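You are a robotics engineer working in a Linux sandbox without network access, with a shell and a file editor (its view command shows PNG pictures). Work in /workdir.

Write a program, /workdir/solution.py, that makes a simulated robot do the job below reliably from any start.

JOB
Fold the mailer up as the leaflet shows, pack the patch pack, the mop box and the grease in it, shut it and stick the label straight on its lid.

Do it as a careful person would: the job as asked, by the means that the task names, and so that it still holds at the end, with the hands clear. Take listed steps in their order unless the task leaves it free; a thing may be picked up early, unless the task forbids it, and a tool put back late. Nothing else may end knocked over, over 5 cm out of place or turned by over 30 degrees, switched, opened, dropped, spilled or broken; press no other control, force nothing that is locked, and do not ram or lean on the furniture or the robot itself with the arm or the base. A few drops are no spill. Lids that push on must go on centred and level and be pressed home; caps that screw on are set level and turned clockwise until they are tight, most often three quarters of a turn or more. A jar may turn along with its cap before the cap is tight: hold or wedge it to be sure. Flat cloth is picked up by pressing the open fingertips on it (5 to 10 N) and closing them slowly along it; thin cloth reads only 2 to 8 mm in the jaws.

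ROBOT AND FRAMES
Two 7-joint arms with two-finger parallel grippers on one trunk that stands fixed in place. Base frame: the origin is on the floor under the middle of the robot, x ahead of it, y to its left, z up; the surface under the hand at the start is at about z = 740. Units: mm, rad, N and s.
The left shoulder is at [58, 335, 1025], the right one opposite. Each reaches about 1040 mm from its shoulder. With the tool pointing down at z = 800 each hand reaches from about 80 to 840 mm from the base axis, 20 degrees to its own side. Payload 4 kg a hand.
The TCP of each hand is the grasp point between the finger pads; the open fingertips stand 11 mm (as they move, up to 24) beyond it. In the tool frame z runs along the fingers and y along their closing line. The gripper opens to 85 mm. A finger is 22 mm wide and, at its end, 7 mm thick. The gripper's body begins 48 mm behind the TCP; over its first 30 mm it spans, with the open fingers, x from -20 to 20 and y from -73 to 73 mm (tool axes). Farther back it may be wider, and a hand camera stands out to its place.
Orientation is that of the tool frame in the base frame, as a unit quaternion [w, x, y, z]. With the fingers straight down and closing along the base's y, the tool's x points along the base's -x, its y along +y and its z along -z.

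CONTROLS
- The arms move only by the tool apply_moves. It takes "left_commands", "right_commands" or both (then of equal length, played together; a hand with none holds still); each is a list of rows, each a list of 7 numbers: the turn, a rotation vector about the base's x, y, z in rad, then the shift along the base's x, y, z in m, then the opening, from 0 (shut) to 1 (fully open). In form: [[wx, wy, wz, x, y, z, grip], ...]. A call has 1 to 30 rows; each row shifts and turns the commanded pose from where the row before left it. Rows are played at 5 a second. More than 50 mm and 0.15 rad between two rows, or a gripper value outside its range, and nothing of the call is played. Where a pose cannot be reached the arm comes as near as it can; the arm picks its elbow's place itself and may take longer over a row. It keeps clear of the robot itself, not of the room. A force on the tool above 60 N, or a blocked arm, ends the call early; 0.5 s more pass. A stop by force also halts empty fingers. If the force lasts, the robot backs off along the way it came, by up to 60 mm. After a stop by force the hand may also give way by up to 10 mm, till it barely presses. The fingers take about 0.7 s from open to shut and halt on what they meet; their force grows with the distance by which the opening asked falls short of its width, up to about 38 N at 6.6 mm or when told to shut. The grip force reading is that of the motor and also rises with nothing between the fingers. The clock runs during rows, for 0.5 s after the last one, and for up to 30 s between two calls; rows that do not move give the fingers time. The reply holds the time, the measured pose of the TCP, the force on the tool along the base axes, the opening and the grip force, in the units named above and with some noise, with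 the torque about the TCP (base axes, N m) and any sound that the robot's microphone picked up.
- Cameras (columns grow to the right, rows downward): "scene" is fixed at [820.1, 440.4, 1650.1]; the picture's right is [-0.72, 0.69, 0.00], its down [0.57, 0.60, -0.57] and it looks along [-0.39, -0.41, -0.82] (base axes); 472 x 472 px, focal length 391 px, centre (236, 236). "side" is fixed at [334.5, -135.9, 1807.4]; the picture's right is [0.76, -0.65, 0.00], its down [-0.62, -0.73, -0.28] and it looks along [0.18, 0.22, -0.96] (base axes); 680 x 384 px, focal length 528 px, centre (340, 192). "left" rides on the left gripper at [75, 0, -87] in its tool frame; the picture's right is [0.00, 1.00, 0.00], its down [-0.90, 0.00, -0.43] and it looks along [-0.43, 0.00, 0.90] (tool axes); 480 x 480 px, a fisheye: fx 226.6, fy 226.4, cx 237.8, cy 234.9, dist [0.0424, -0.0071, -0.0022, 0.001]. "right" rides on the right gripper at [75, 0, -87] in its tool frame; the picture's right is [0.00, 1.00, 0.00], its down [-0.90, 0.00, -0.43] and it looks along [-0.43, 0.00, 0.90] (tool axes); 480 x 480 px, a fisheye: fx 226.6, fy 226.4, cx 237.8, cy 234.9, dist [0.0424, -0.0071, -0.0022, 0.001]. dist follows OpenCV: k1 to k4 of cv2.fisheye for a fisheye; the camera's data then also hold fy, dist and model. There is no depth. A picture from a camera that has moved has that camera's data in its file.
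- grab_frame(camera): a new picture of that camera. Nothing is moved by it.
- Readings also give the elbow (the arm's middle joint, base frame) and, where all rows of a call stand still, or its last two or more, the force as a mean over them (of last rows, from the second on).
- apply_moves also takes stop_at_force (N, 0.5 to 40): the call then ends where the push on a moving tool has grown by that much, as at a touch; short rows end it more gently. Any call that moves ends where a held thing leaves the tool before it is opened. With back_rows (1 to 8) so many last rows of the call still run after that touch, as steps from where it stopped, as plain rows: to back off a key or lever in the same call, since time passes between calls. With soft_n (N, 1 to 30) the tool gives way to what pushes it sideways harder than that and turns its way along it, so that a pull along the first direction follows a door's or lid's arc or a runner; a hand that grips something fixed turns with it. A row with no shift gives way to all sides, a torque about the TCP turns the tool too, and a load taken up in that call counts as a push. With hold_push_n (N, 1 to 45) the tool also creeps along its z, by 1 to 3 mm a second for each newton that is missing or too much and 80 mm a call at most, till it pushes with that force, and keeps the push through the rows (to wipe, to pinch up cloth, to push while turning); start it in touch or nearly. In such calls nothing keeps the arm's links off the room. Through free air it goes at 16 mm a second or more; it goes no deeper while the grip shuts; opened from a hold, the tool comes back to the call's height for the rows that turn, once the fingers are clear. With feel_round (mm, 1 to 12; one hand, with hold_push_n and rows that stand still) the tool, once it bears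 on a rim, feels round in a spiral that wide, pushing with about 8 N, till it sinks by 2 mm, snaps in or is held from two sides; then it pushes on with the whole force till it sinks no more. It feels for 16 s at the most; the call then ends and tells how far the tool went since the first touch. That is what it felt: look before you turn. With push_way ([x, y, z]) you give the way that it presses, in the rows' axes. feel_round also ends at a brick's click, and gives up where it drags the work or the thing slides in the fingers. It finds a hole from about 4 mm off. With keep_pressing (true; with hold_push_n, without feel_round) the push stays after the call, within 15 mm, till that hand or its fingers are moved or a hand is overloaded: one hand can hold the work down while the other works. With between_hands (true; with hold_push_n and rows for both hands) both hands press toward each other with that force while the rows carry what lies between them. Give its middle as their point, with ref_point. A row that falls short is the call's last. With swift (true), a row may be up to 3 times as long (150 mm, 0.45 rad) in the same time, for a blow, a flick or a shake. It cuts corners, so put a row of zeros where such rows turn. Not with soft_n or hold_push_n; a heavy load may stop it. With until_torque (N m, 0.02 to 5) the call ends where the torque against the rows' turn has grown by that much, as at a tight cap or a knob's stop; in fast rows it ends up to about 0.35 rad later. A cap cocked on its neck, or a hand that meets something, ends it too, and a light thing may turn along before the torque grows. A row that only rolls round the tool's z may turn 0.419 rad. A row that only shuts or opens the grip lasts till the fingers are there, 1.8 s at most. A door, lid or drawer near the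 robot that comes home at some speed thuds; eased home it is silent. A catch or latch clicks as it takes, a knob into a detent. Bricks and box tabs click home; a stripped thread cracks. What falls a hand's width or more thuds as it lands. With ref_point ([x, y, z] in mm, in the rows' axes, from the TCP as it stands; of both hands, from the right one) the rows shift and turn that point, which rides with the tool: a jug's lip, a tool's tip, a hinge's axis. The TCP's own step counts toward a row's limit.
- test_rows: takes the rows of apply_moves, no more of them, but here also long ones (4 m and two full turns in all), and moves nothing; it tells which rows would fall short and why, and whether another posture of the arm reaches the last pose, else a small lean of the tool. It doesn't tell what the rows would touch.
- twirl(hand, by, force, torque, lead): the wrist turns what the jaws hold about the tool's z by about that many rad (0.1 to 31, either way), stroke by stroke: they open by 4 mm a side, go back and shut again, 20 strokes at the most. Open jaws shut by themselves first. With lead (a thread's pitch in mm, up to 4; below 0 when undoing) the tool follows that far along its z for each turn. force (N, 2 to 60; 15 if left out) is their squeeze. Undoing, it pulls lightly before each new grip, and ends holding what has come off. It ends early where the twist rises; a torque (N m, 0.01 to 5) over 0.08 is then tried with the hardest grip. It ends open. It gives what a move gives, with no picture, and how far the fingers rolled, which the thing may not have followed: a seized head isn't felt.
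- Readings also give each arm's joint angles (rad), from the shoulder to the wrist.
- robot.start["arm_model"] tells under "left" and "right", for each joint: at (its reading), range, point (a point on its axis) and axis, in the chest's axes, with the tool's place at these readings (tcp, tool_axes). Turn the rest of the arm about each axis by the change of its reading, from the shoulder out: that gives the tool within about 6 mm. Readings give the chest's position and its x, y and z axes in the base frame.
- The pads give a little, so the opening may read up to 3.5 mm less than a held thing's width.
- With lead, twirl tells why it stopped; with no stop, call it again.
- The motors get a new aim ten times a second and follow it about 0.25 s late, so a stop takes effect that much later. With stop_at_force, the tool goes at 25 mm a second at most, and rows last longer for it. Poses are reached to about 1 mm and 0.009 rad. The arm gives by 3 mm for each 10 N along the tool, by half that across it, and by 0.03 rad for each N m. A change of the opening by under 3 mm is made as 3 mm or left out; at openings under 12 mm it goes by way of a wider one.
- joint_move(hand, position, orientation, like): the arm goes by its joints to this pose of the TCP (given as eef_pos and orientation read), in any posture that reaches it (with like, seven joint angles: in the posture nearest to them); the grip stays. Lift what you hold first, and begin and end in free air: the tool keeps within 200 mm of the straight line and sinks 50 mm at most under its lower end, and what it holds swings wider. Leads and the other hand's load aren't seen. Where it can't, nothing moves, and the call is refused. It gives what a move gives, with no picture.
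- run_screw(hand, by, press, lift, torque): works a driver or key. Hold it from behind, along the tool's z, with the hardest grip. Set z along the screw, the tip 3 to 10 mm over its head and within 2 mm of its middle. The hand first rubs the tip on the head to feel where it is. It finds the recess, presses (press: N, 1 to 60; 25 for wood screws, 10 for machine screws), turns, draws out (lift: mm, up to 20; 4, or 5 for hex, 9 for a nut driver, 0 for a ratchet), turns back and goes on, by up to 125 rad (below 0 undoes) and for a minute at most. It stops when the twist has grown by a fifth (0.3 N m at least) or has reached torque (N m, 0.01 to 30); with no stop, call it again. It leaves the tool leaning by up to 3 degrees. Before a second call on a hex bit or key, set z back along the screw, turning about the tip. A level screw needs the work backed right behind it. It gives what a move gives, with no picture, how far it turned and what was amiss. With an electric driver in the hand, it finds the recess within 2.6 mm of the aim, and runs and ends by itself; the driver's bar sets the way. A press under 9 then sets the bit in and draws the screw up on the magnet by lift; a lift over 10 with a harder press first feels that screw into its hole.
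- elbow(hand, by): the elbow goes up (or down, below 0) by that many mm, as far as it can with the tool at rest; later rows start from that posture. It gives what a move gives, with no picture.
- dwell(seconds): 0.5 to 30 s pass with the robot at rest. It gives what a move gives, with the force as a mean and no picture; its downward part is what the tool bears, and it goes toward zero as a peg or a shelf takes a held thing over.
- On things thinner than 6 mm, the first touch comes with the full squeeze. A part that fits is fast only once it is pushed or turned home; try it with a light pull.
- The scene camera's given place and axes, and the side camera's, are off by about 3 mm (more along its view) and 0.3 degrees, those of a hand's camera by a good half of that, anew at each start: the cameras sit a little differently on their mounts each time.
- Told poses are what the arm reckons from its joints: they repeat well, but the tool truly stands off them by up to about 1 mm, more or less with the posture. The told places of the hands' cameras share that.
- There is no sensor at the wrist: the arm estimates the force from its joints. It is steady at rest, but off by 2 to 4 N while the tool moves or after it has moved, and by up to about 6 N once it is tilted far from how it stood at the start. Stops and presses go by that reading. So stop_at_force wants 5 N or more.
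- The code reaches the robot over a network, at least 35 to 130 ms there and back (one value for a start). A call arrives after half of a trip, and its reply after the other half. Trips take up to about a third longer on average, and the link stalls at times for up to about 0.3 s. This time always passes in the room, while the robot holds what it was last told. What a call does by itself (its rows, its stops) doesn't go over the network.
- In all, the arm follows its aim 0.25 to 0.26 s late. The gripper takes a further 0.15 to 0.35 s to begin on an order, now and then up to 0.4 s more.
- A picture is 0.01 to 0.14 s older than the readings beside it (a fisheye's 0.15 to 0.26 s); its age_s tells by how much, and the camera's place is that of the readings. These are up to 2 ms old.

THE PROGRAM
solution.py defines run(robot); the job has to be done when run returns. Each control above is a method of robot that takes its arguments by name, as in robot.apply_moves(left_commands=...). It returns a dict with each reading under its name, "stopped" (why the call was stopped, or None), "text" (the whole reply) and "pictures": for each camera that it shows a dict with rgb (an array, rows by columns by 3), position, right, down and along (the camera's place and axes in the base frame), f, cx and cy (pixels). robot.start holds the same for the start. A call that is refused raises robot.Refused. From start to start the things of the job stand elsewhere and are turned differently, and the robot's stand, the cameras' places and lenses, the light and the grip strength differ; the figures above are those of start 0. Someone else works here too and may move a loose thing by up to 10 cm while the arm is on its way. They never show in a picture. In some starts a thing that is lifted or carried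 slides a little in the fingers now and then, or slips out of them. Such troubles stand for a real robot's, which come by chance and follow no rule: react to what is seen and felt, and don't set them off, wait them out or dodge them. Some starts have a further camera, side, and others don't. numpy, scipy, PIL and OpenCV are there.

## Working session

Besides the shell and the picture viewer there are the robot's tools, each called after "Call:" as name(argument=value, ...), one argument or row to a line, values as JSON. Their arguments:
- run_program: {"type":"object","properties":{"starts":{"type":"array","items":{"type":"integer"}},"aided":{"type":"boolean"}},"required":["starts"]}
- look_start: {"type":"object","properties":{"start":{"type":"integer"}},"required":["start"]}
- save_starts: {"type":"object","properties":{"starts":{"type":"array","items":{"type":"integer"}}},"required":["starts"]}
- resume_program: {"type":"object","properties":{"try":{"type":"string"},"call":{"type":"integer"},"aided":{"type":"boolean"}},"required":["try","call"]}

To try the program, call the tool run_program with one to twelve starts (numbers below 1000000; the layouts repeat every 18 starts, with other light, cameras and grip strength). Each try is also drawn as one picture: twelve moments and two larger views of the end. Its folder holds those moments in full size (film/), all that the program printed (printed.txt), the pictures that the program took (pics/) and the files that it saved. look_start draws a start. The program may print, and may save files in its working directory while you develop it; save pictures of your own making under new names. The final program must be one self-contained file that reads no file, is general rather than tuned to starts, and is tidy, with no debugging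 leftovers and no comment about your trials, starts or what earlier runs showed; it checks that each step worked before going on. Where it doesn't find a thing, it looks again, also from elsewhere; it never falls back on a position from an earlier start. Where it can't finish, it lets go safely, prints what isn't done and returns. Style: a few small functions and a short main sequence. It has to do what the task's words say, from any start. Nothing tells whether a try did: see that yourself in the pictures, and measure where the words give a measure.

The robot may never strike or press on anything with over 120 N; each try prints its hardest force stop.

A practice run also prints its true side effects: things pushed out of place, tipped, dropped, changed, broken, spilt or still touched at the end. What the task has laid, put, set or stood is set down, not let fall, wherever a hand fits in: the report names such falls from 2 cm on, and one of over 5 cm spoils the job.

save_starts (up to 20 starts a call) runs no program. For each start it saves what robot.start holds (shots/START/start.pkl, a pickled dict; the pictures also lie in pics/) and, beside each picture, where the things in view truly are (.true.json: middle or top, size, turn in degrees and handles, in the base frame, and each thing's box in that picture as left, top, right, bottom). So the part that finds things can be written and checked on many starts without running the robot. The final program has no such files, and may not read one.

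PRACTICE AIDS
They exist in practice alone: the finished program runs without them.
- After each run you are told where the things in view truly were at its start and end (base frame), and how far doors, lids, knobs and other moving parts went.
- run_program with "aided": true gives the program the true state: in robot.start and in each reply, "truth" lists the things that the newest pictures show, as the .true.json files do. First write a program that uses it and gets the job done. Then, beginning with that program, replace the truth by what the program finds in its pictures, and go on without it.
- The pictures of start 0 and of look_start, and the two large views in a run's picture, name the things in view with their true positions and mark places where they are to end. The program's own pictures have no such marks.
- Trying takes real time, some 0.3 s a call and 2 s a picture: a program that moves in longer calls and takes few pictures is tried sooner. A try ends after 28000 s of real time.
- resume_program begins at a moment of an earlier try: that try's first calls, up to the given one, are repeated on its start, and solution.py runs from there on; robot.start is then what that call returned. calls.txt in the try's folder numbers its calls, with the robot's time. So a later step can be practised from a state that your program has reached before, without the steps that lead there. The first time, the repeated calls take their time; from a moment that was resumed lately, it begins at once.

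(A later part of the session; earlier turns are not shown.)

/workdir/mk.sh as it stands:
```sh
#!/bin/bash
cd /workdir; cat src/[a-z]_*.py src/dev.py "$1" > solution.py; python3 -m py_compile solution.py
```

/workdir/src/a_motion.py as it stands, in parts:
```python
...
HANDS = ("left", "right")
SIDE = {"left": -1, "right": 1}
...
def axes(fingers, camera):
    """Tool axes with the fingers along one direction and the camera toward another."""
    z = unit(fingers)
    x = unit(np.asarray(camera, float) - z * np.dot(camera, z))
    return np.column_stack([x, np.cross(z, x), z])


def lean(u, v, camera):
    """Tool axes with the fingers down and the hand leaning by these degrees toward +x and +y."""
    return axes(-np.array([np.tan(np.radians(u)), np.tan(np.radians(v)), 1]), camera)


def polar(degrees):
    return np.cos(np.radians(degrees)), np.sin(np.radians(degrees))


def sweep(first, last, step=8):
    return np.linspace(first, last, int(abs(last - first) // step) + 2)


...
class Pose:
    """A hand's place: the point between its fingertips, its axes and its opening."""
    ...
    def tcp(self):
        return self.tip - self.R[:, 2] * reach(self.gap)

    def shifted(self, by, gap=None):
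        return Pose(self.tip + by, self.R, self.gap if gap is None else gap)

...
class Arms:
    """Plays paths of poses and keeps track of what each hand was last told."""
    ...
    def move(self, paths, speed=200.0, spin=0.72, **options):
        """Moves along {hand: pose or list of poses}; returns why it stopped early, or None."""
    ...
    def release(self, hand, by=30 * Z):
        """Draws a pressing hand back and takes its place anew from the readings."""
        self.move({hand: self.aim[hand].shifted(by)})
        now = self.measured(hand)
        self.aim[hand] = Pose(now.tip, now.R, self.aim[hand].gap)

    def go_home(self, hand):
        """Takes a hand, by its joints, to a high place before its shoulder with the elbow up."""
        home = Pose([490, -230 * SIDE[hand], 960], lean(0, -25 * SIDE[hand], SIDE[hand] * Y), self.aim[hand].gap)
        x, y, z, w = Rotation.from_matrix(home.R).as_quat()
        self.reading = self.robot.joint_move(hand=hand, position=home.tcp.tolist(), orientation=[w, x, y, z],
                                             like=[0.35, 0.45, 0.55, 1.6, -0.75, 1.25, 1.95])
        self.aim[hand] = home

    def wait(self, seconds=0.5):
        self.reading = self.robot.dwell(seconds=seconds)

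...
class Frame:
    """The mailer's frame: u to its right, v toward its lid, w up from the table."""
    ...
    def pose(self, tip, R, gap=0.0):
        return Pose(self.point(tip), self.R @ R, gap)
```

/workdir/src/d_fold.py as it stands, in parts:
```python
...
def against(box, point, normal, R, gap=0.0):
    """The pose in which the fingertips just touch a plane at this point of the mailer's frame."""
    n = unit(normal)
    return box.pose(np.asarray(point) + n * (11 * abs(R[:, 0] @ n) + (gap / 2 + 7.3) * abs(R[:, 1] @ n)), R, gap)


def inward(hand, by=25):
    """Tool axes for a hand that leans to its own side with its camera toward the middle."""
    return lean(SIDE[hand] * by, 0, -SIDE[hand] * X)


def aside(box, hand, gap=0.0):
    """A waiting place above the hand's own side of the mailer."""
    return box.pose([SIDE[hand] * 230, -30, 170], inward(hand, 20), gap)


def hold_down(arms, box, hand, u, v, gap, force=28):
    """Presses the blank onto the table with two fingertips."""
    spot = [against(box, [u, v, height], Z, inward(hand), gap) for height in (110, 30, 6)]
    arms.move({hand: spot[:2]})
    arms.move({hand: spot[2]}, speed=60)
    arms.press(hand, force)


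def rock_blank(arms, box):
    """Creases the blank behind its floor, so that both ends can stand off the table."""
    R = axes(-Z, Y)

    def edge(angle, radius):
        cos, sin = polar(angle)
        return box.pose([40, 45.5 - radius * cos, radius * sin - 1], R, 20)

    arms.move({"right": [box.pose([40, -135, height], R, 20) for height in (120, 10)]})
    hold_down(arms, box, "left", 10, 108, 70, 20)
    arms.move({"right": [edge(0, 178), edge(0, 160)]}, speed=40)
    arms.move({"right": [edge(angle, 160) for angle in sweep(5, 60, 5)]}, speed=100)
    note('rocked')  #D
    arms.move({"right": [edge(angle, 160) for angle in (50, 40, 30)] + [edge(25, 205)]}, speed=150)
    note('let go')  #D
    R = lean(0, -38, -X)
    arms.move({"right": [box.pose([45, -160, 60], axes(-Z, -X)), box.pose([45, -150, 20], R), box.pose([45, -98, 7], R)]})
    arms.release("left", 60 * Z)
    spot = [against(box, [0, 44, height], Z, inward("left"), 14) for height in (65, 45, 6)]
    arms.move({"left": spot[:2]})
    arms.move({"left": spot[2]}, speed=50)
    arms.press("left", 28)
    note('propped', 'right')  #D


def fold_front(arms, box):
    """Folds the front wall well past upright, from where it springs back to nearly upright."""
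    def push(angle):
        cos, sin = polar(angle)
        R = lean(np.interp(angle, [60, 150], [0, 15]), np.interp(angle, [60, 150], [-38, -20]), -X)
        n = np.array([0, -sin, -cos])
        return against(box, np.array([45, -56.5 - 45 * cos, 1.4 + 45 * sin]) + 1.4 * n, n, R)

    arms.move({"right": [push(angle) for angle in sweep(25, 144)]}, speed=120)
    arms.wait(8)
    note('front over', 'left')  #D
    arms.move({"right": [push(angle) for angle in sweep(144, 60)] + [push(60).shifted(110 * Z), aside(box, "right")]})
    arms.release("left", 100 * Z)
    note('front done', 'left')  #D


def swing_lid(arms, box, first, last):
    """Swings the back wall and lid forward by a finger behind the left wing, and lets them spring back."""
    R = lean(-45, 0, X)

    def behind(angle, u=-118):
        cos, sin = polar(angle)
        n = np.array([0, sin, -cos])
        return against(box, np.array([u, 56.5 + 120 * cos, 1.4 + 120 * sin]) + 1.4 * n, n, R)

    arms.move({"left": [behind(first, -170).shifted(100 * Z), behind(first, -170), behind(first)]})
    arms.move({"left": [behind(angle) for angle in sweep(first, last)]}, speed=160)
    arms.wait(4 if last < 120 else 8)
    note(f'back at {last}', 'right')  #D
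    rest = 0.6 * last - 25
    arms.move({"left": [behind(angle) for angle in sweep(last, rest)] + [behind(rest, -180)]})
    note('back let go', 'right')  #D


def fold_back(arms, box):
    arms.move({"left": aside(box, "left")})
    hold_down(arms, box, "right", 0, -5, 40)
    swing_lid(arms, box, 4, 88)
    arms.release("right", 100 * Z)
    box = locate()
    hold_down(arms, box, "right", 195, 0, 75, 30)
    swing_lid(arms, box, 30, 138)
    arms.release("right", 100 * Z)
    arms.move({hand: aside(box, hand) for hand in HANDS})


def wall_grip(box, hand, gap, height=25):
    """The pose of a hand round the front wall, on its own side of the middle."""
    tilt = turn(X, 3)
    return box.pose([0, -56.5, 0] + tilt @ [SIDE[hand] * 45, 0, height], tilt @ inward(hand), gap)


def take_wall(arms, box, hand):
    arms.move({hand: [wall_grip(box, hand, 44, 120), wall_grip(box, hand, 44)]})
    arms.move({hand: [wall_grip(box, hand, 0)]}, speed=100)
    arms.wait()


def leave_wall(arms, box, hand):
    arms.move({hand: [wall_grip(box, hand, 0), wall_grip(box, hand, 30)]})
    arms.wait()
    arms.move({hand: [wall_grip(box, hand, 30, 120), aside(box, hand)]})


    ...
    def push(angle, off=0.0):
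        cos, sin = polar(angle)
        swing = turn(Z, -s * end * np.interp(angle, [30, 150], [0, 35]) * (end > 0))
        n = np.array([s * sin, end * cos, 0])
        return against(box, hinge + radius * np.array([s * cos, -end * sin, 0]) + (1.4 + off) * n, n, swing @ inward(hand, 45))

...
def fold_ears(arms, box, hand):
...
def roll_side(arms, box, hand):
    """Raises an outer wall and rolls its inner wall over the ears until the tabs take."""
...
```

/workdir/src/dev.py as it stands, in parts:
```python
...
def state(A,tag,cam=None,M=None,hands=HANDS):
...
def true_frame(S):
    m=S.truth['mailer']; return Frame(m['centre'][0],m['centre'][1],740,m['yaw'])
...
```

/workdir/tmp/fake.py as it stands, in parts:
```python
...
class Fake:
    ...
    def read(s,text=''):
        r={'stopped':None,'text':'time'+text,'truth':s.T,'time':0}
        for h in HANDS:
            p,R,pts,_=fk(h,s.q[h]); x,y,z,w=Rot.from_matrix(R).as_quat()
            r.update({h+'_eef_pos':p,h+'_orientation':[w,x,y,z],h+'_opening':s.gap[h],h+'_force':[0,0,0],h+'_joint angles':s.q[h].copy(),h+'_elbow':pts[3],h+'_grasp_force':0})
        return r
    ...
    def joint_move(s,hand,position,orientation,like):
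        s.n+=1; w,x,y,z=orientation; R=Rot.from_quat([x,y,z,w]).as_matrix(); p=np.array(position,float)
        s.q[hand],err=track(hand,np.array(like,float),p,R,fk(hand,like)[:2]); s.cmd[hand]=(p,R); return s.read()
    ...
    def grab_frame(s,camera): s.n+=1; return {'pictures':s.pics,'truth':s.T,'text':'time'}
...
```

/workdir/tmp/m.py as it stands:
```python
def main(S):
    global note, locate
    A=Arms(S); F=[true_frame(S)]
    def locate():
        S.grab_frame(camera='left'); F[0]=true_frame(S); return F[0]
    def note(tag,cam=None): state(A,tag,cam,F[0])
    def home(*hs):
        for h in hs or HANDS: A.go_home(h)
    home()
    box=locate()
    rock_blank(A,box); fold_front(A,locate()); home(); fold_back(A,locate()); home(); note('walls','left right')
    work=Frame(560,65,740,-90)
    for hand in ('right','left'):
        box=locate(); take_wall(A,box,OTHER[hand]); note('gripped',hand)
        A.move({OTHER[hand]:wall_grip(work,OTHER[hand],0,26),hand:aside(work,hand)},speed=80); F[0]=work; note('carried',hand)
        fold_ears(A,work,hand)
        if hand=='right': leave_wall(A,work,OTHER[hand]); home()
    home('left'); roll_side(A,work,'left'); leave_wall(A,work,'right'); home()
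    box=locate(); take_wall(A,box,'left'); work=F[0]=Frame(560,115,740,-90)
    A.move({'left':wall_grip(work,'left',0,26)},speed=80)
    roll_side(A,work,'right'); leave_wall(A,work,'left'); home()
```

```bash
cd /workdir; python3 - <<'E'
p='/workdir/src/a_motion.py'; s=open(p).read()
a=s.index('    def go_home'); b=s.index('    def wait')
s=s[:a]+'''    def go_home(self, hand, upright=False):
        """Takes a hand, by its joints, to a high place before its shoulder with the elbow up."""
        s = SIDE[hand]
        R = axes(-Z, X) if upright else lean(0, -25 * s, s * Y)
        like = [-0.1, 0.3, -0.4, 1.5, 0.1, 1.3, -0.3] if upright else [0.33, 0.42, 0.6, 1.7, -0.7, 1.3, 2.1]
        self.aim[hand] = home = Pose([490, -230 * s, 980], R, self.aim[hand].gap)
        x, y, z, w = Rotation.from_matrix(R).as_quat()
        self.reading = self.robot.joint_move(hand=hand, position=home.tcp.tolist(), orientation=[w, x, y, z], like=like)

'''+s[b:]
open(p,'w').write(s)
p='/workdir/src/d_fold.py'; s=open(p).read()
s=s.replace("lean(np.interp(angle, [60, 150], [0, 15]), np.interp","lean(0, np.interp")
open(p,'w').write(s)
p='/workdir/tmp/m.py'; s=open(p).read()
s=s.replace("    home()\n    box=locate()","    home('left'); A.go_home('right',True)\n    box=locate()").replace("work=Frame(560,65,740,-90)","work=Frame(545,65,740,-90)")
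s=s.replace("home('left'); roll_side","home('left'); work=F[0]=Frame(580,50,740,-90); A.move({'right':wall_grip(work,'right',0,26)},speed=80); roll_side").replace("Frame(560,115","Frame(580,115")
open(p,'w').write(s)
E
./mk.sh tmp/m.py; python3 tmp/fake.py 7 -q;  python3 tmp/fake.py 7 | head -24
```

```text
  <9> r [ 0.6  0.7 -0.4  1.3  0.3  1.1 -1. ] sw16 arms=137.83
  <10> r [ 0.7  0.7 -0.4  1.6  0.3  0.9 -1.3] sw14 arms=137.86
  <17> r [ 0.7  0.8 -0.4  1.7  1.   0.7 -0.3] sw18 arms=143.95 hands=23.23
  <19> r [-0.5  0.5 -1.   1.9  0.2  0.8  1. ] sw28 wall=-432.42 arms=143.95 hands=23.23
  <80> l [ 0.2  0.9  0.6  2.5 -2.1  1.2  2.1] sw-25 | r [ 0.4  0.8  0.2  1.8 -1.2  0.7  2.3] sw-7 llim=(np.float64(0.05), 4)
  <81> l [ 0.2  0.9  0.6  2.3 -2.1  1.1  2. ] sw-24 llim=(np.float64(0.1), 4)
  <103> l [ 0.2  0.8  0.3  1.9 -1.2  0.9  2.6] sw-13 | r [ 0.8  0.9  0.5  2.4 -2.6  1.   1.9] sw-22 rlim=(np.float64(0.09), 4)
  <104> r [ 0.7  0.9  0.5  2.3 -2.5  0.9  1.8] sw-22 rlim=(np.float64(0.14), 4)
  <4> r [ 0.7  0.8 -0.3  1.7  0.3  0.7 -1.3] sw13
  <5> l [ 0.4  0.9  0.4  1.4 -0.9  1.   2.1] sw-19
  <6> l [ 0.4  1.   0.4  1.4 -1.   1.   2.1] sw-18
  <7> l [ 0.4  1.   0.4  1.4 -1.   1.   2.1] sw-18
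  <8> r [ 0.7  0.8 -0.3  1.6  0.3  0.7 -1.3] sw14
  <9> r [ 0.6  0.7 -0.4  1.3  0.3  1.1 -1. ] sw16 arms=137.83
-- rocked
  <10> r [ 0.7  0.7 -0.4  1.6  0.3  0.9 -1.3] sw14 arms=137.86
-- let go
  <11> r [ 1.1  0.9 -0.2  1.9  1.4  0.8 -1. ] sw9
  <12> l [ 0.5  0.9  0.4  1.4 -0.9  1.1  2. ] sw-19
  <13> l [ 0.5  0.8  0.4  1.7 -1.   1.   2.2] sw-16
  <14> l [ 0.4  0.9  0.4  1.7 -1.   0.9  2.2] sw-16
  <15> l [ 0.4  0.9  0.4  1.7 -1.   0.9  2.2] sw-16
-- propped
  <17> r [ 0.7  0.8 -0.4  1.7  1.   0.7 -0.3] sw18 arms=143.95 hands=23.23
-- front over
  <19> r [-0.5  0.5 -1.   1.9  0.2  0.8  1. ] sw28 wall=-432.42 arms=143.95 hands=23.23
  <20> l [ 0.5  0.7  0.5  1.6 -0.9  1.1  2. ] sw-17
-- front done
  <24> l [ 0.2  0.5  0.6  1.7 -0.6  1.2  2.3] sw-18
  <25> r [ 0.8  0.8  0.4  1.7 -1.1  0.7  1.7] sw-14
  <26> r [ 0.8  0.9  0.3  1.7 -1.1  0.6  1.8] sw-13
  <27> r [ 0.8  0.9  0.3  1.7 -1.1  0.6  1.8] sw-13
```

```bash
cd /workdir; python3 - <<'E'
p='/workdir/src/d_fold.py'; s=open(p).read()
s=s.replace('''def hold_down(arms, box, hand, u, v, gap, force=28):''','''def hold_down(arms, box, hand, u, v, gap, force=28, by=35):''').replace("Z, inward(hand), gap) for height in (110","Z, inward(hand, by), gap) for height in (110")
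s=s.replace('hold_down(arms, box, "right", 195, 0, 75, 30)','hold_down(arms, box, "right", 195, 0, 75, 30, 25)')
s=s.replace('inward("left"), 14)','inward("left", 35), 14)').replace('[push(60).shifted(110 * Z), aside(box, "right")]','[push(60).shifted(130 * Z)]')
s=s.replace('"left", 10, 108','"left", 10, 108').replace("box.pose([40, ","box.pose([50, ")
open(p,'w').write(s)
E
./mk.sh tmp/m.py; python3 tmp/fake.py 7 -q
```

```text
  <80> l [ 0.2  0.9  0.6  2.5 -2.1  1.2  2.1] sw-25 | r [ 0.4  0.8  0.2  1.8 -1.2  0.7  2.3] sw-7 llim=(np.float64(0.05), 4)
  <81> l [ 0.2  0.9  0.6  2.3 -2.1  1.1  2. ] sw-24 llim=(np.float64(0.1), 4)
  <103> l [ 0.2  0.8  0.3  1.9 -1.2  0.9  2.6] sw-13 | r [ 0.8  0.9  0.5  2.4 -2.6  1.   1.9] sw-22 rlim=(np.float64(0.09), 4)
  <104> r [ 0.7  0.9  0.5  2.3 -2.5  0.9  1.8] sw-22 rlim=(np.float64(0.14), 4)
```

Call:
run_program(
  starts=[7],
  aided=true,
)

```text
start 7: the program ran to its end; ended at 295 s after 167 calls; force stops 0; side effects: none; picture: runs/023_start7/film.png
truly, at the start (base frame, mm): mailer middle [494.0, 89.0, 741.0], turned -95.0 degrees; patch pack middle [748.0, 287.0, 749.0], turned -80.0 degrees; mailer inside top [498.0, 88.0, 743.0], turned -95.0 degrees; mop box middle [573.0, 363.0, 748.0], turned -7.0 degrees; grease middle [495.0, -216.0, 750.0], turned -25.0 degrees; label middle [557.0, -344.0, 816.0], turned -99.0 degrees; mailer left inner wall middle [509.0, 280.0, 741.0], turned to 0.0 degrees (shut 90.0, open 0.0); mailer left wall top middle [507.0, 248.0, 741.0], turned to 0.0 degrees (shut 90.0, open 0.0); mailer left outer wall middle [504.0, 216.0, 741.0], turned to -0.0 degrees (shut 90.0, open 0.0); mailer left front ear middle [420.0, 215.0, 741.0], turned to -0.0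 degrees (shut 90.0, open 0.0); mailer right inner wall middle [478.0, -102.0, 741.0], turned to 0.0 degrees (shut 90.0, open 0.0); label feeder middle [610.0, -353.0, 777.0], turned -99.0 degrees; mailer right wall top middle [481.0, -71.0, 741.0], turned to 0.0 degrees (shut 90.0, open 0.0); mailer left back ear middle [587.0, 201.0, 741.0], turned to 0.0 degrees (shut 90.0, open 0.0); mailer right outer wall middle [484.0, -38.0, 741.0], turned to -0.0 degrees (shut 90.0, open 0.0); mailer right back ear middle [568.0, -37.0, 741.0], turned to 0.0 degrees (shut 90.0, open 0.0)
truly, at the end (base frame, mm): mailer middle [580.0, 118.0, 741.0], turned -90.0 degrees; patch pack middle [748.0, 287.0, 749.0], turned -80.0 degrees; mailer inside top [584.0, 118.0, 743.0], turned -90.0 degrees; mop box middle [573.0, 363.0, 748.0], turned -7.0 degrees; grease middle [495.0, -216.0, 750.0], turned -25.0 degrees; label middle [557.0, -344.0, 816.0], turned -99.0 degrees; mailer left inner wall middle [581.0, 237.0, 811.0], turned to 61.3 degrees (shut 90.0, open 0.0); mailer left wall top middle [581.0, 256.0, 788.0], turned to 26.6 degrees (shut 90.0, open 0.0); mailer left front ear middle [544.0, 216.0, 773.0], turned to 84.6 degrees (shut 90.0, open 0.0); mailer left outer wall middle [581.0, 236.0, 763.0], turned to 47.9 degrees (shut 90.0, open 0.0); mailer left lid wing middle [692.0, 225.0, 842.0], turned to 17.1 degrees (shut 90.0, open 0.0); mailer front wall middle [519.0, 118.0, 770.0], turned to 80.8 degrees (shut 90.0, open 0.0); mailer left back ear middle [631.0, 220.0, 777.0], turned to 72.1 degrees (shut 90.0, open 0.0); label feeder middle [610.0, -353.0, 777.0], turned -99.0 degrees; mailer lid middle [696.0, 117.0, 838.0], turned to -0.6 degrees (shut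 90.0, open 0.0); mailer tuck flap middle [738.0, 117.0, 906.0], turned to -1.2 degrees (shut 90.0, open 0.0)
truly, parts that move: mailer left inner wall turns from 90 (shut) to 0 (open) degrees: 0 at the start, 0 to 107 on the way, 61.3 at the end; mailer left wall top turns from 90 (shut) to 0 (open) degrees: 0 at the start, 0 to 53.1 on the way, 26.6 at the end; mailer left outer wall turns from 90 (shut) to 0 (open) degrees: -0 at the start, -0 to 90.5 on the way, 47.9 at the end; mailer left front ear turns from 90 (shut) to 0 (open) degrees: -0 at the start, -3.7 to 149.2 on the way, 84.6 at the end; mailer right inner wall turns from 90 (shut) to 0 (open) degrees: 0 at the start, 0 to 88.4 on the way, 50.2 at the end; mailer right wall top turns from 90 (shut) to 0 (open) degrees: 0 at the start, -0.4 to 28.9 on the way, 23.9 at the end; mailer left back ear turns from 90 (shut) to 0 (open) degrees: 0 at the start, -0.4 to 127.4 on the way, 72.1 at the end; mailer right outer wall turns from 90 (shut) to 0 (open) degrees: -0 at the start, -8.6 to 90.8 on the way, 52 at the end
13,-5,27) |r (43,-58,21) d(-2,-0,1) f(-2,2,-0)
[122] rolled 180: M(6,-0,1) -1 t0 | F=87 B=62 lFE=90 lBE=90 lO=90 lT=24 lI=107 rFE=85 rO=1 rT=1 |l (-78,-37,40) d(18,1,20) f(16,-5,30) |r (41,-58,21) d(-4,-1,1) f(-6,3,-3)
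[125] squeezed: M(6,-0,1) -1 t0 | F=87 B=62 lFE=90 lBE=90 lO=90 lT=24 lI=107 rFE=85 rO=1 rT=1 |l (-78,-37,40) d(18,1,20) f(16,-5,30) |r (41,-58,21) d(-4,-1,1) f(-5,2,-3)
   [126] stopped in row 5 (left hand): the held thing left the tool; the commanded pose is now the measured one
[128] side done: M(9,-0,2) 0 t0 | F=87 B=62 lFE=85 lBE=72 lO=50 lT=27 lI=62 rFE=85 rT=1 |l (-95,-38,89) d(0,-0,-0) f(1,-2,-1) |r (44,-58,21) d(0,-0,-0) f(1,-1,-1)
[140] tipped: M(-2,0,16) 0 t8 | F=87 B=62 lFE=85 lBE=72 lO=48 lT=27 lI=61 rT=1 rI=1 |l (-49,-58,32) d(-0,-0,1) f(0,-1,1) |r (201,-90,11) d(-0,-0,-0) f(2,-1,-2)
[143] level: M(-2,2,2) 1 t0 | F=87 lFE=85 lBE=72 lO=48 lT=27 lI=61 rFE=85 rO=7 rT=8 rI=7 |l (-45,-57,24) d(0,1,5) f(-1,-2,8) |r (200,-49,11) d(-1,-1,-1) f(2,-2,-3)
[145] raised 55: M(-2,3,1) 1 t0 | F=87 lFE=85 lBE=72 lO=48 lT=27 lI=61 rFE=85 rO=34 rT=20 rI=13 |l (-45,-56,24) d(-0,1,5) f(-1,-2,9) |r (167,-48,63) d(0,0,0) f(6,-1,-2)
[147] raised 90: M(-2,3,1) 1 t0 | F=87 lFE=85 lBE=72 lO=48 lT=27 lI=61 rFE=88 rO=76 rT=16 rI=8 |l (-45,-56,24) d(-0,1,5) f(-1,-1,7) |r (111,-49,88) d(-1,-1,0) f(3,-3,-1)
[149] rolled 45: M(-2,3,1) 1 t0 | F=86 lFE=85 lO=48 lT=27 lI=61 rFE=90 rBE=95 rO=90 rT=28 rI=14 |l (-45,-56,25) d(-0,1,5) f(-1,-2,8) |r (89,-39,82) d(1,-1,1) f(4,-4,-0)
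[151] rolled 90: M(-2,3,1) 1 t0 | F=86 lFE=85 lO=48 lT=27 lI=61 rFE=100 rBE=97 rO=91 rT=26 rI=63 |l (-45,-56,25) d(-0,1,5) f(-1,-1,7) |r (76,-38,53) d(-2,0,6) f(5,-4,8)
[153] rolled 135: M(-2,4,1) 1 t0 | F=86 lFE=85 lO=48 lT=27 lI=61 rFE=88 rBE=84 rO=81 rT=14 rI=87 |l (-45,-55,24) d(-0,3,4) f(0,1,6) |r (74,-36,46) d(-6,2,22) f(-2,-0,23)
[155] rolled 165: M(1,3,2) 1 t0 | F=86 lFE=85 lO=48 lT=27 lI=61 rFE=88 rBE=82 rO=77 rT=25 rI=76 |l (-43,-56,24) d(2,1,4) f(2,1,7) |r (86,-38,31) d(-4,0,11) f(-4,1,5)
[157] rolled 180: M(1,3,1) 1 t0 | F=86 lFE=85 lO=48 lT=27 lI=61 rFE=88 rBE=81 rO=76 rT=26 rI=75 |l (-43,-56,24) d(2,1,4) f(2,1,7) |r (92,-38,30) d(-3,0,10) f(-3,-1,4)
[160] squeezed: M(1,3,1) 1 t0 | F=86 lFE=85 lO=48 lT=27 lI=61 rFE=88 rBE=81 rO=75 rT=29 rI=75 |l (-43,-56,24) d(2,1,4) f(2,1,7) |r (93,-38,29) d(-3,0,10) f(-2,-1,4)
[162] side done: M(1,3,1) 0 t0 | F=86 lFE=85 lBE=72 lO=48 lT=27 lI=61 rFE=86 rO=54 rT=25 rI=51 |l (-43,-56,24) d(2,1,4) f(2,0,7) |r (95,-38,89) d(-1,-0,-0) f(0,-1,-1)
```

```bash
cd /workdir; head -c 9500 runs/023_start7/printed.txt | cut -c1-200
```

```text
[9] rocked: M(0,31,48) 1 t55 | F=7 B=55 rO=1 |l (10,113,8) d(-0,5,-4) f(0,0,20) |r (49,-40,143) d(-1,-5,6) f(3,-10,9)
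[10] let go: M(0,10,22) 1 t21 | F=1 B=20 rO=1 |l (10,113,8) d(0,5,-4) f(0,0,18) |r (50,-141,86) d(0,-1,0) f(1,-1,-0)
   [12] stopped in row 2 (left hand): the held thing left the tool; the commanded pose is now the measured one
[17] propped: M(0,7,7) 1 t5 | F=16 B=20 lO=2 rO=1 |l (-0,45,10) d(-0,1,-2) f(-1,-8,28) |r (46,-98,6) d(0,-1,-1) f(1,-5,-5)
[21] front over: M(1,3,1) 1 t0 | F=136 B=19 lFE=-4 rFE=-4 |l (1,40,8) d(1,3,-4) f(-1,-5,27) |r (44,-22,35) d(-1,0,4) f(2,-6,4)
[24] front done: M(2,6,20) 1 t19 | F=80 B=19 lFE=-1 rFE=-1 |l (-0,37,93) d(0,0,0) f(-1,-2,-2) |r (44,-86,166) d(-1,0,-0) f(1,-3,-2)
[35] back at 88: M(-1,-2,1) 0 t0 | F=80 B=80 lid=7 lW=22 rFE=-1 |l (-117,69,122) d(1,-0,1) f(-1,2,-1) |r (-1,-3,9) d(-1,2,-4) f(8,-6,29)
[37] back let go: M(-1,-2,1) 0 t0 | F=80 B=38 lFE=-1 lW=9 rFE=-1 |l (-180,168,48) d(0,-0,1) f(-0,0,-1) |r (-1,-3,9) d(-1,2,-4) f(8,-5,29)
   [38] stopped in row 3 (right hand): the held thing left the tool; the commanded pose is now the measured one
[47] back at 138: M(0,-1,8) 0 t3 | lFE=-1 lW=34 rFE=-1 rBE=-1 rO=2 rT=1 rI=1 |l (-119,-24,92) d(-1,0,1) f(-2,1,0) |r (195,1,7) d(-0,1,-4) f(4,-4,30)
[49] back let go: M(0,-1,2) 0 t0 | lW=18 rFE=-1 rBE=-1 |l (-180,130,98) d(-0,-0,1) f(-1,-1,-2) |r (195,1,7) d(-0,1,-4) f(4,-4,30)
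   [50] stopped in row 2 (right hand): the held thing left the tool; the commanded pose is now the measured one
[56] walls: M(0,-1,2) 0 t0 | F=80 lid=1 lFE=-1 lW=18 |l (-142,-22,240) d(0,0,-0) f(1,-1,-2) |r (317,2,240) d(-0,0,0) f(1,-0,-2)
[61] gripped: M(-1,1,2) 0 t0 | F=87 B=67 lid=1 lFE=-1 lW=17 rFE=-1 |l (-45,-57,25) d(0,0,0) f(1,0,-2) |r (317,3,240) d(-0,0,0) f(3,1,-1)
[63] carried: M(0,0,2) 0 t0 | F=87 B=66 lid=1 lFE=-1 lW=17 rFE=-1 |l (-44,-58,25) d(1,0,-1) f(1,-2,-1) |r (230,-30,170) d(-0,0,0) f(1,-1,-2)
[67] flap right -1 over: M(0,1,1) 0 t0 | F=87 B=66 lFE=-1 rFE=150 rBE=-1 |l (-44,-57,25) d(1,1,4) f(-1,-3,5) |r (68,-29,26) d(0,-0,-0) f(3,1,-2)
[69] flap right -1 rest: M(0,1,1) 0 t0 | F=87 B=66 lFE=-1 rFE=86 rBE=-1 |l (-44,-57,25) d(1,1,4) f(-1,-3,5) |r (175,-24,46) d(-0,-0,-0) f(2,1,-3)
[73] flap right 1 over: M(-46,-2,5) 7 t2 | F=90 B=111 lid=-2 lFE=-1 rFE=86 rBE=26 rO=-9 rT=7 |l (-59,-61,19) d(-14,-3,-2) f(-22,-11,3) |r (90,45,36) d(22,13,10) f(30,3,14)
[75] flap right 1 rest: M(-25,0,6) 0 t3 | F=86 B=68 lFE=-1 lO=2 rFE=86 rBE=10 rO=-1 rT=1 rI=1 |l (-45,-58,21) d(0,-0,-0) f(-0,-3,-2) |r (177,27,46) d(1,-0,0) f(1,-0,-3)
[86] gripped: M(1,-0,2) 0 t0 | F=87 B=65 lFE=-1 rFE=86 rBE=10 rT=1 rI=1 |l (-140,-56,240) d(0,0,-0) f(-1,-0,-2) |r (46,-58,25) d(1,0,-0) f(3,-0,-2)
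[88] carried: M(1,-0,2) 0 t0 | F=87 B=64 lFE=-1 rFE=86 rBE=10 rT=1 rI=1 |l (-230,-30,170) d(-0,0,0) f(0,-0,-1) |r (46,-58,25) d(1,0,-1) f(1,0,-1)
[92] flap left -1 over: M(0,1,1) 0 t0 | F=87 B=64 lFE=148 lT=1 rFE=86 rT=1 |l (-68,-29,26) d(-0,-0,-0) f(-1,-0,-1) |r (45,-57,25) d(-0,0,4) f(3,-2,4)
[94] flap left -1 rest: M(0,1,1) 0 t0 | F=87 lFE=85 lT=1 rFE=86 rBE=10 rT=1 |l (-175,-24,47) d(-0,0,1) f(-1,-2,-1) |r (45,-57,25) d(-0,0,4) f(3,-2,4)
[98] flap left 1 over: M(11,-0,2) 0 t0 | F=87 B=68 lFE=84 lBE=127 lT=1 lW=17 rFE=85 |l (-68,31,26) d(-0,-0,-0) f(-0,-2,-1) |r (45,-58,21) d(0,-0,-0) f(3,1,-2)
[100] flap left 1 rest: M(10,-0,2) 0 t0 | F=87 lFE=84 lBE=72 lT=1 lW=17 rFE=85 rT=1 |l (-176,27,46) d(-0,0,0) f(-1,-2,-2) |r (45,-58,21) d(-0,-0,-0) f(2,-1,-2)
[105] tipped: M(11,-1,18) 0 t9 | F=87 B=59 lFE=84 lT=1 rFE=85 rBE=11 rO=7 rT=1 |l (-201,-91,11) d(-0,-1,-0) f(1,-2,-1) |r (49,-58,31) d(-0,-0,0) f(1,-0,-1)
[108] level: M(10,1,2) -1 t0 | F=87 B=60 lFE=84 lO=11 lT=5 lI=4 rFE=85 rBE=11 rO=1 rT=1 |l (-201,-48,11) d(-0,-0,-0) f(2,-2,-2) |r (45,-57,21) d(-0,0,1) f(2,-1,1)
[110] raised 55: M(12,2,2) -2 t0 | F=87 B=60 lFE=84 lO=37 lT=8 lI=7 rFE=85 rBE=11 rO=1 rT=1 |l (-168,-49,62) d(-0,-1,0) f(-2,-5,-1) |r (45,-57,21) d(0,0,1) f(3,2,1)
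[112] raised 90: M(12,2,2) -2 t0 | F=87 B=60 lFE=88 lBE=81 lO=74 lT=7 lI=6 rFE=85 rO=1 rT=1 |l (-111,-49,88) d(-0,-1,0) f(-2,-4,-0) |r (45,-57,21) d(0,1,1) f(2,3,-1)
[114] rolled 45: M(11,1,1) -1 t0 | F=87 B=60 lFE=90 lBE=92 lO=90 lT=18 lI=13 rFE=85 rO=1 rT=1 |l (-89,-38,83) d(-0,0,2) f(-2,-3,1) |r (45,-57,21) d(0,1,1) f(4,3,0)
[116] rolled 90: M(10,-0,1) -1 t0 | F=87 B=60 lFE=90 lBE=98 lO=90 lT=53 lI=36 rFE=85 rO=1 rT=1 |l (-78,-39,49) d(0,-1,2) f(-3,-2,3) |r (45,-58,21) d(0,-1,1) f(4,2,-1)
[118] rolled 135: M(10,-0,1) 0 t0 | F=87 B=62 lFE=90 lBE=90 lO=90 lT=26 lI=102 rFE=85 rO=1 rT=1 |l (-76,-38,32) d(4,0,8) f(1,-3,13) |r (45,-58,21) d(-0,-1,1) f(4,2,-1)
[120] rolled 165: M(8,-0,1) 0 t0 | F=87 B=62 lFE=90 lBE=90 lO=90 lT=24 lI=106 rFE=85 rO=1 rT=1 |l (-75,-38,39) d(15,0,18) f(13,-5,27) |r (43,-58,21) d(-2,-0,1) f(-2,2,-0)
[122] rolled 180: M(6,-0,1) -1 t0 | F=87 B=62 lFE=90 lBE=90 lO=90 lT=24 lI=107 rFE=85 rO=1 rT=1 |l (-78,-37,40) d(18,1,20) f(16,-5,30) |r (41,-58,21) d(-4,-1,1) f(-6,3,-3)
[125] squeezed: M(6,-0,1) -1 t0 | F=87 B=62 lFE=90 lBE=90 lO=90 lT=24 lI=107 rFE=85 rO=1 rT=1 |l (-78,-37,40) d(18,1,20) f(16,-5,30) |r (41,-58,21) d(-4,-1,1) f(-5,2,-3)
   [126] stopped in row 5 (left hand): the held thing left the tool; the commanded pose is now the measured one
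[128] side done: M(9,-0,2) 0 t0 | F=87 B=62 lFE=85 lBE=72 lO=50 lT=27 lI=62 rFE=85 rT=1 |l (-95,-38,89) d(0,-0,-0) f(1,-2,-1) |r (44,-58,21) d(0,-0,-0) f(1,-1,-1)
[140] tipped: M(-2,0,16) 0 t8 | F=87 B=62 lFE=85 lBE=72 lO=48 lT=27 lI=61 rT=1 rI=1 |l (-49,-58,32) d(-0,-0,1) f(0,-1,1) |r (201,-90,11) d(-0,-0,-0) f(2,-1,-2)
[143] level: M(-2,2,2) 1 t0 | F=87 lFE=85 lBE=72 lO=48 lT=27 lI=61 rFE=85 rO=7 rT=8 rI=7 |l (-45,-57,24) d(0,1,5) f(-1,-2,8) |r (200,-49,11) d(-1,-1,-1) f(2,-2,-3)
[145] raised 55: M(-2,3,1) 1 t0 | F=87 lFE=85 lBE=72 lO=48 lT=27 lI=61 rFE=85 rO=34 rT=20 rI=13 |l (-45,-56,24) d(-0,1,5) f(-1,-2,9) |r (167,-48,63) d(0,0,0) f(6,-1,-2)
[147] raised 90: M(-2,3,1) 1 t0 | F=87 lFE=85 lBE=72 lO=48 lT=27 lI=61 rFE=88 rO=76 rT=16 rI=8 |l (-45,-56,24) d(-0,1,5) f(-1,-1,7) |r (111,-49,88) d(-1,-1,0) f(3,-3,-1)
[149] rolled 45: M(-2,3,1) 1 t0 | F=86 lFE=85 lO=48 lT=27 lI=61 rFE=90 rBE=95 rO=90 rT=28 rI=14 |l (-45,-56,25) d(-0,1,5) f(-1,-2,8) |r (89,-39,82) d(1,-1,1) f(4,-4,-0)
[151] rolled 90: M(-2,3,1) 1 t0 | F=86 lFE=85 lO=48 lT=27 lI=61 rFE=100 rBE=97 rO=91 rT=26 rI=63 |l (-45,-56,25) d(-0,1,5) f(-1,-1,7) |r (76,-38,53) d(-2,0,6) f(5,-4,8)
[153] rolled 135: M(-2,4,1) 1 t0 | F=86 lFE=85 lO=48 lT=27 lI=61 rFE=88 rBE=84 rO=81 rT=14 rI=87 |l (-45,-55,24) d(-0,3,4) f(0,1,6) |r (74,-36,46) d(-6,2,22) f(-2,-0,23)
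[155] rolled 165: M(1,3,2) 1 t0 | F=86 lFE=85 lO=48 lT=27 lI=61 rFE=88 rBE=82 rO=77 rT=25 rI=76 |l (-43,-56,24) d(2,1,4) f(2,1,7) |r (86,-38,31) d(-4,0,11) f(-4,1,5)
[157] rolled 180: M(1,3,1) 1 t0 | F=86 lFE=85 lO=48 lT=27 lI=61 rFE=88 rBE=81 rO=76 rT=26 rI=75 |l (-43,-56,24) d(2,1,4) f(2,1,7) |r (92,-38,30) d(-3,0,10) f(-3,-1,4)
[160] squeezed: M(1,3,1) 1 t0 | F=86 lFE=85 lO=48 lT=27 lI=61 rFE=88 rBE=81 rO=75 rT=29 rI=75 |l (-43,-56,24) d(2,1,4) f(2,1,7) |r (93,-38,29) d(-3,0,10) f(-2,-1,4)
[162] side done: M(1,3,1) 0 t0 | F=86 lFE=85 lBE=72 lO=48 lT=27 lI=61 rFE=86 rO=54 rT=25 rI=51 |l (-43,-56,24) d(2,1,4) f(2,0,7) |r (95,-38,89) d(-1,-0,-0) f(0,-1,-1)
```

View /workdir/runs/023_start7/film.png

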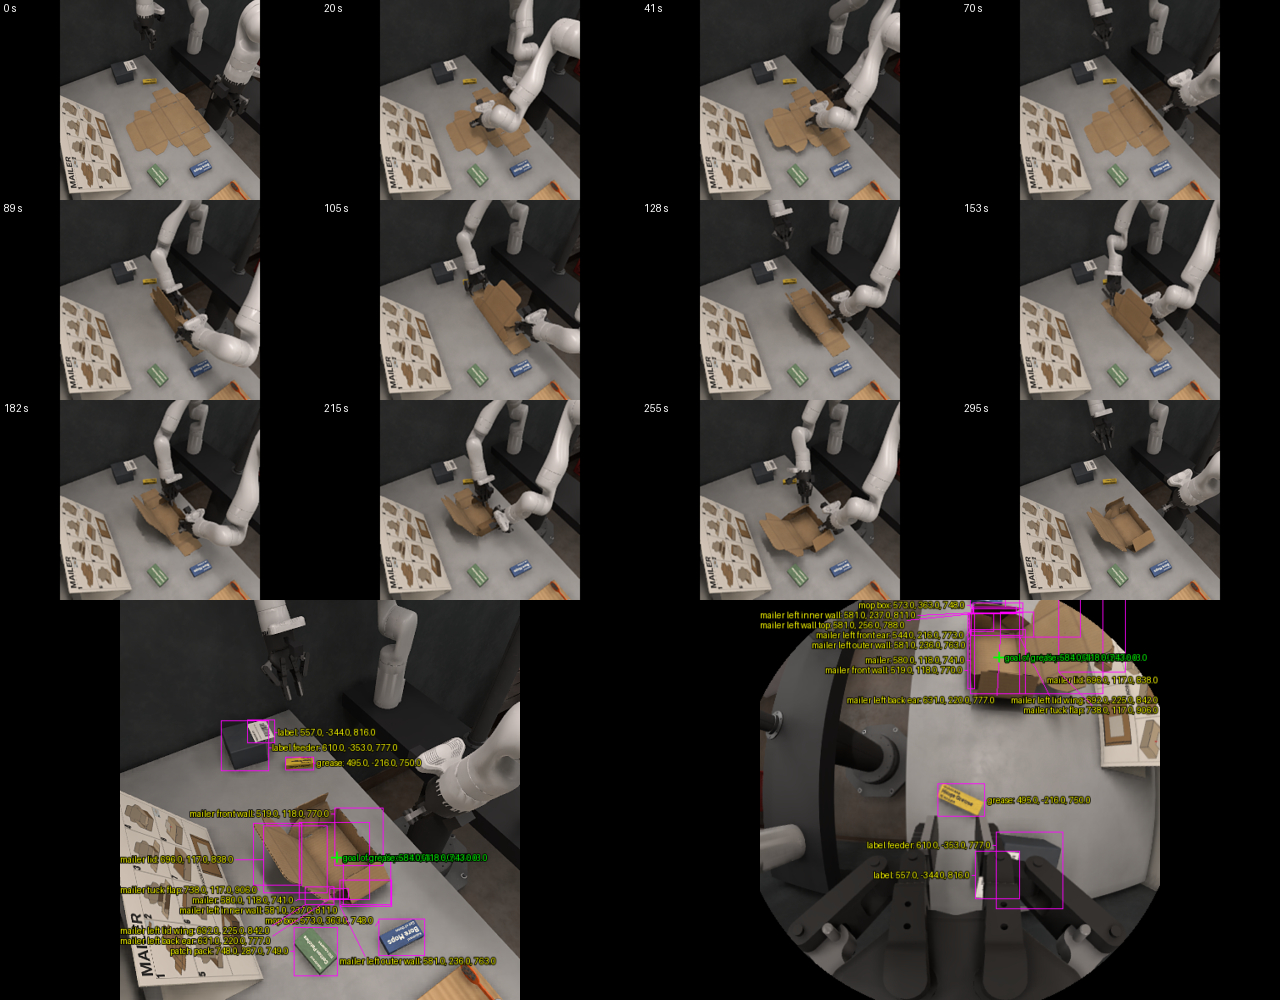

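```bash
cd /workdir; awk '{printf "%s:%s%s ", $1,$2,substr($4,1,1)}' runs/023_start7/calls.txt | fold -w 200; python3 - <<'E'
p='/workdir/src/d_fold.py'; s=open(p).read()
a=s.index('def swing_lid'); b=s.index('def fold_back')
s=s[:a]+'''def swing_lid(arms, box, first, last):
    """Swings the back wall and lid forward by a finger behind them, and lets them spring back."""
    def behind(angle, out=0):
        cos, sin = polar(angle)
        n = np.array([0, sin, -cos])
        u = np.interp(angle, [45, 80], [-112, -65]) - out
        R = lean(-45, np.interp(angle, [20, 60, 110], [0, 20, 0]), X)
        return against(box, np.array([u, 56.5 + 120 * cos, 1.4 + 120 * sin]) + 1.4 * n, n, R)

    arms.move({"left": [behind(first, 60).shifted(100 * Z), behind(first, 60), behind(first)]})
    arms.move({"left": [behind(angle) for angle in sweep(first, last)]}, speed=160)
    arms.wait(2 if last < 120 else 8)
    note(f'back at {last}', 'right')  #D
    rest = 0.6 * last - 12
    arms.move({"left": [behind(angle) for angle in sweep(last, rest)] + [behind(rest, 110)]})
    note('back let go', 'right')  #D


'''+s[b:]
s=s.replace("swing_lid(arms, box, 4, 88)","swing_lid(arms, box, 4, 90)").replace("swing_lid(arms, box, 30, 138)","swing_lid(arms, box, 32, 140)")
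s=s.replace("    swing_lid(arms, box, 32, 140)\n    arms.release(\"right\", 100 * Z)\n    arms.move({hand: aside(box, hand) for hand in HANDS})","    swing_lid(arms, box, 32, 140)\n    arms.release(\"right\", 100 * Z)\n    arms.move({\"left\": aside(box, \"left\")})")
open(p,'w').write(s)
E
cat > tmp/m.py <<'E'
FROM,TO,N0=1,4,27
def main(S):
    global note, locate
    S.n=N0; A=Arms(S); F=[None]
    def locate():
        S.grab_frame(camera='left'); F[0]=true_frame(S); return F[0]
    def note(tag,cam=None): state(A,tag,cam,F[0])
    def home(*hs):
        for h in hs or HANDS: A.go_home(h)
    def carry(h,x,y):
        F[0]=Frame(x,y,740,-90); A.move({h:wall_grip(F[0],h,0,26)},speed=80); return F[0]
    def s0():
        home('left'); A.go_home('right',True); rock_blank(A,locate()); fold_front(A,locate()); home()
    def s1(): fold_back(A,locate()); home(); note('walls','left right')
    def s2():
        take_wall(A,locate(),'left'); w=carry('left',545,65); fold_ears(A,w,'right'); leave_wall(A,w,'left'); home()
    def s3():
        take_wall(A,locate(),'right'); w=carry('right',545,65); fold_ears(A,w,'left'); leave_wall(A,w,'right'); home()
    def s4():
        take_wall(A,locate(),'right'); w=carry('right',580,50); roll_side(A,w,'left'); leave_wall(A,w,'right'); home()
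    def s5():
        take_wall(A,locate(),'left'); w=carry('left',580,115); roll_side(A,w,'right'); leave_wall(A,w,'left'); home()
    for i,f in enumerate((s0,s1,s2,s3,s4,s5)):
        if FROM<=i<=TO: print(f'=== stage {i} from call {S.n}'); f()
E
./mk.sh tmp/m.py; python3 tmp/fake.py 7 -q
```

```text
1:5.3j 2:14.4j 3:14.5g 4:17.6a 5:19.9a 6:20.9a 7:24.0a 8:25.6a 9:28.7a 10:30.4a 11:34.6a 12:35.5a 13:36.4a 14:37.7a 15:39.1a 16:41.3a 17:41.4g 18:41.5g 19:45.3a 20:54.1d 21:54.1g 22:58.7a 23:59.9a 24:
60.0g 25:61.7j 26:70.2j 27:70.3g 28:71.7a 29:74.5a 30:75.5a 31:78.3a 32:81.1a 33:84.1a 34:88.7d 35:88.7g 36:91.5a 37:91.6g 38:92.7a 39:93.7a 40:93.8g 41:95.8a 42:96.8a 43:99.5a 44:101.7a 45:105.2a 46:
113.8d 47:113.9g 48:117.3a 49:117.4g 50:118.2a 51:119.6a 52:121.3a 53:122.8j 54:124.6j 55:124.7g 56:124.8g 57:124.9g 58:126.9a 59:128.4a 60:129.5d 61:129.6g 62:131.6a 63:131.7g 64:132.5a 65:137.5a 66:
141.1d 67:141.2g 68:143.7a 69:143.8g 70:144.9a 71:149.3a 72:152.9d 73:153.0g 74:155.4a 75:155.5g 76:156.9a 77:158.7a 78:159.8d 79:162.1a 80:163.3j 81:164.9j 82:165.0g 83:167.8a 84:169.0a 85:170.1d 86:
170.2g 87:172.2a 88:172.2g 89:173.0a 90:178.0a 91:181.6d 92:181.7g 93:184.1a 94:184.2g 95:185.2a 96:189.6a 97:193.1d 98:193.2g 99:195.6a 100:195.7g 101:197.1a 102:198.3j 103:199.6a 104:203.2a 105:203.
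3g 106:204.5a 107:205.5a 108:205.6g 109:207.4a 110:207.4g 111:209.2a 112:209.3g 113:211.3a 114:211.4g 115:213.4a 116:213.5g 117:215.5a 118:215.6g 119:217.2a 120:217.2g 121:218.4a 122:218.5g 123:219.3a
 124:220.4d 125:220.5g 126:222.1a 127:222.9a 128:223.0g 129:224.8a 130:225.9d 131:228.8a 132:234.9j 133:236.2j 134:236.3g 135:238.5a 136:240.0a 137:241.1d 138:242.6a 139:246.4a 140:246.5g 141:247.7a 1
42:248.7a 143:248.8g 144:250.6a 145:250.6g 146:252.5a 147:252.6g 148:254.6a 149:254.7g 150:256.7a 151:256.8g 152:259.2a 153:259.3g 154:260.9a 155:261.0g 156:262.2a 157:262.3g 158:267.9a 159:269.0d 160
:269.1g 161:281.2a 162:281.3g 163:283.3a 164:284.4d 165:286.6a 166:288.1j 167:295.3j === stage 1 from call 27
=== stage 2 from call 49
=== stage 3 from call 68
=== stage 4 from call 87
  <66> l [ 0.2  0.9  0.6  2.5 -2.1  1.2  2.1] sw-25 | r [ 0.4  0.8  0.2  1.8 -1.2  0.7  2.3] sw-7 llim=(np.float64(0.05), 4)
  <67> l [ 0.2  0.9  0.6  2.3 -2.1  1.1  2. ] sw-24 llim=(np.float64(0.1), 4)
```

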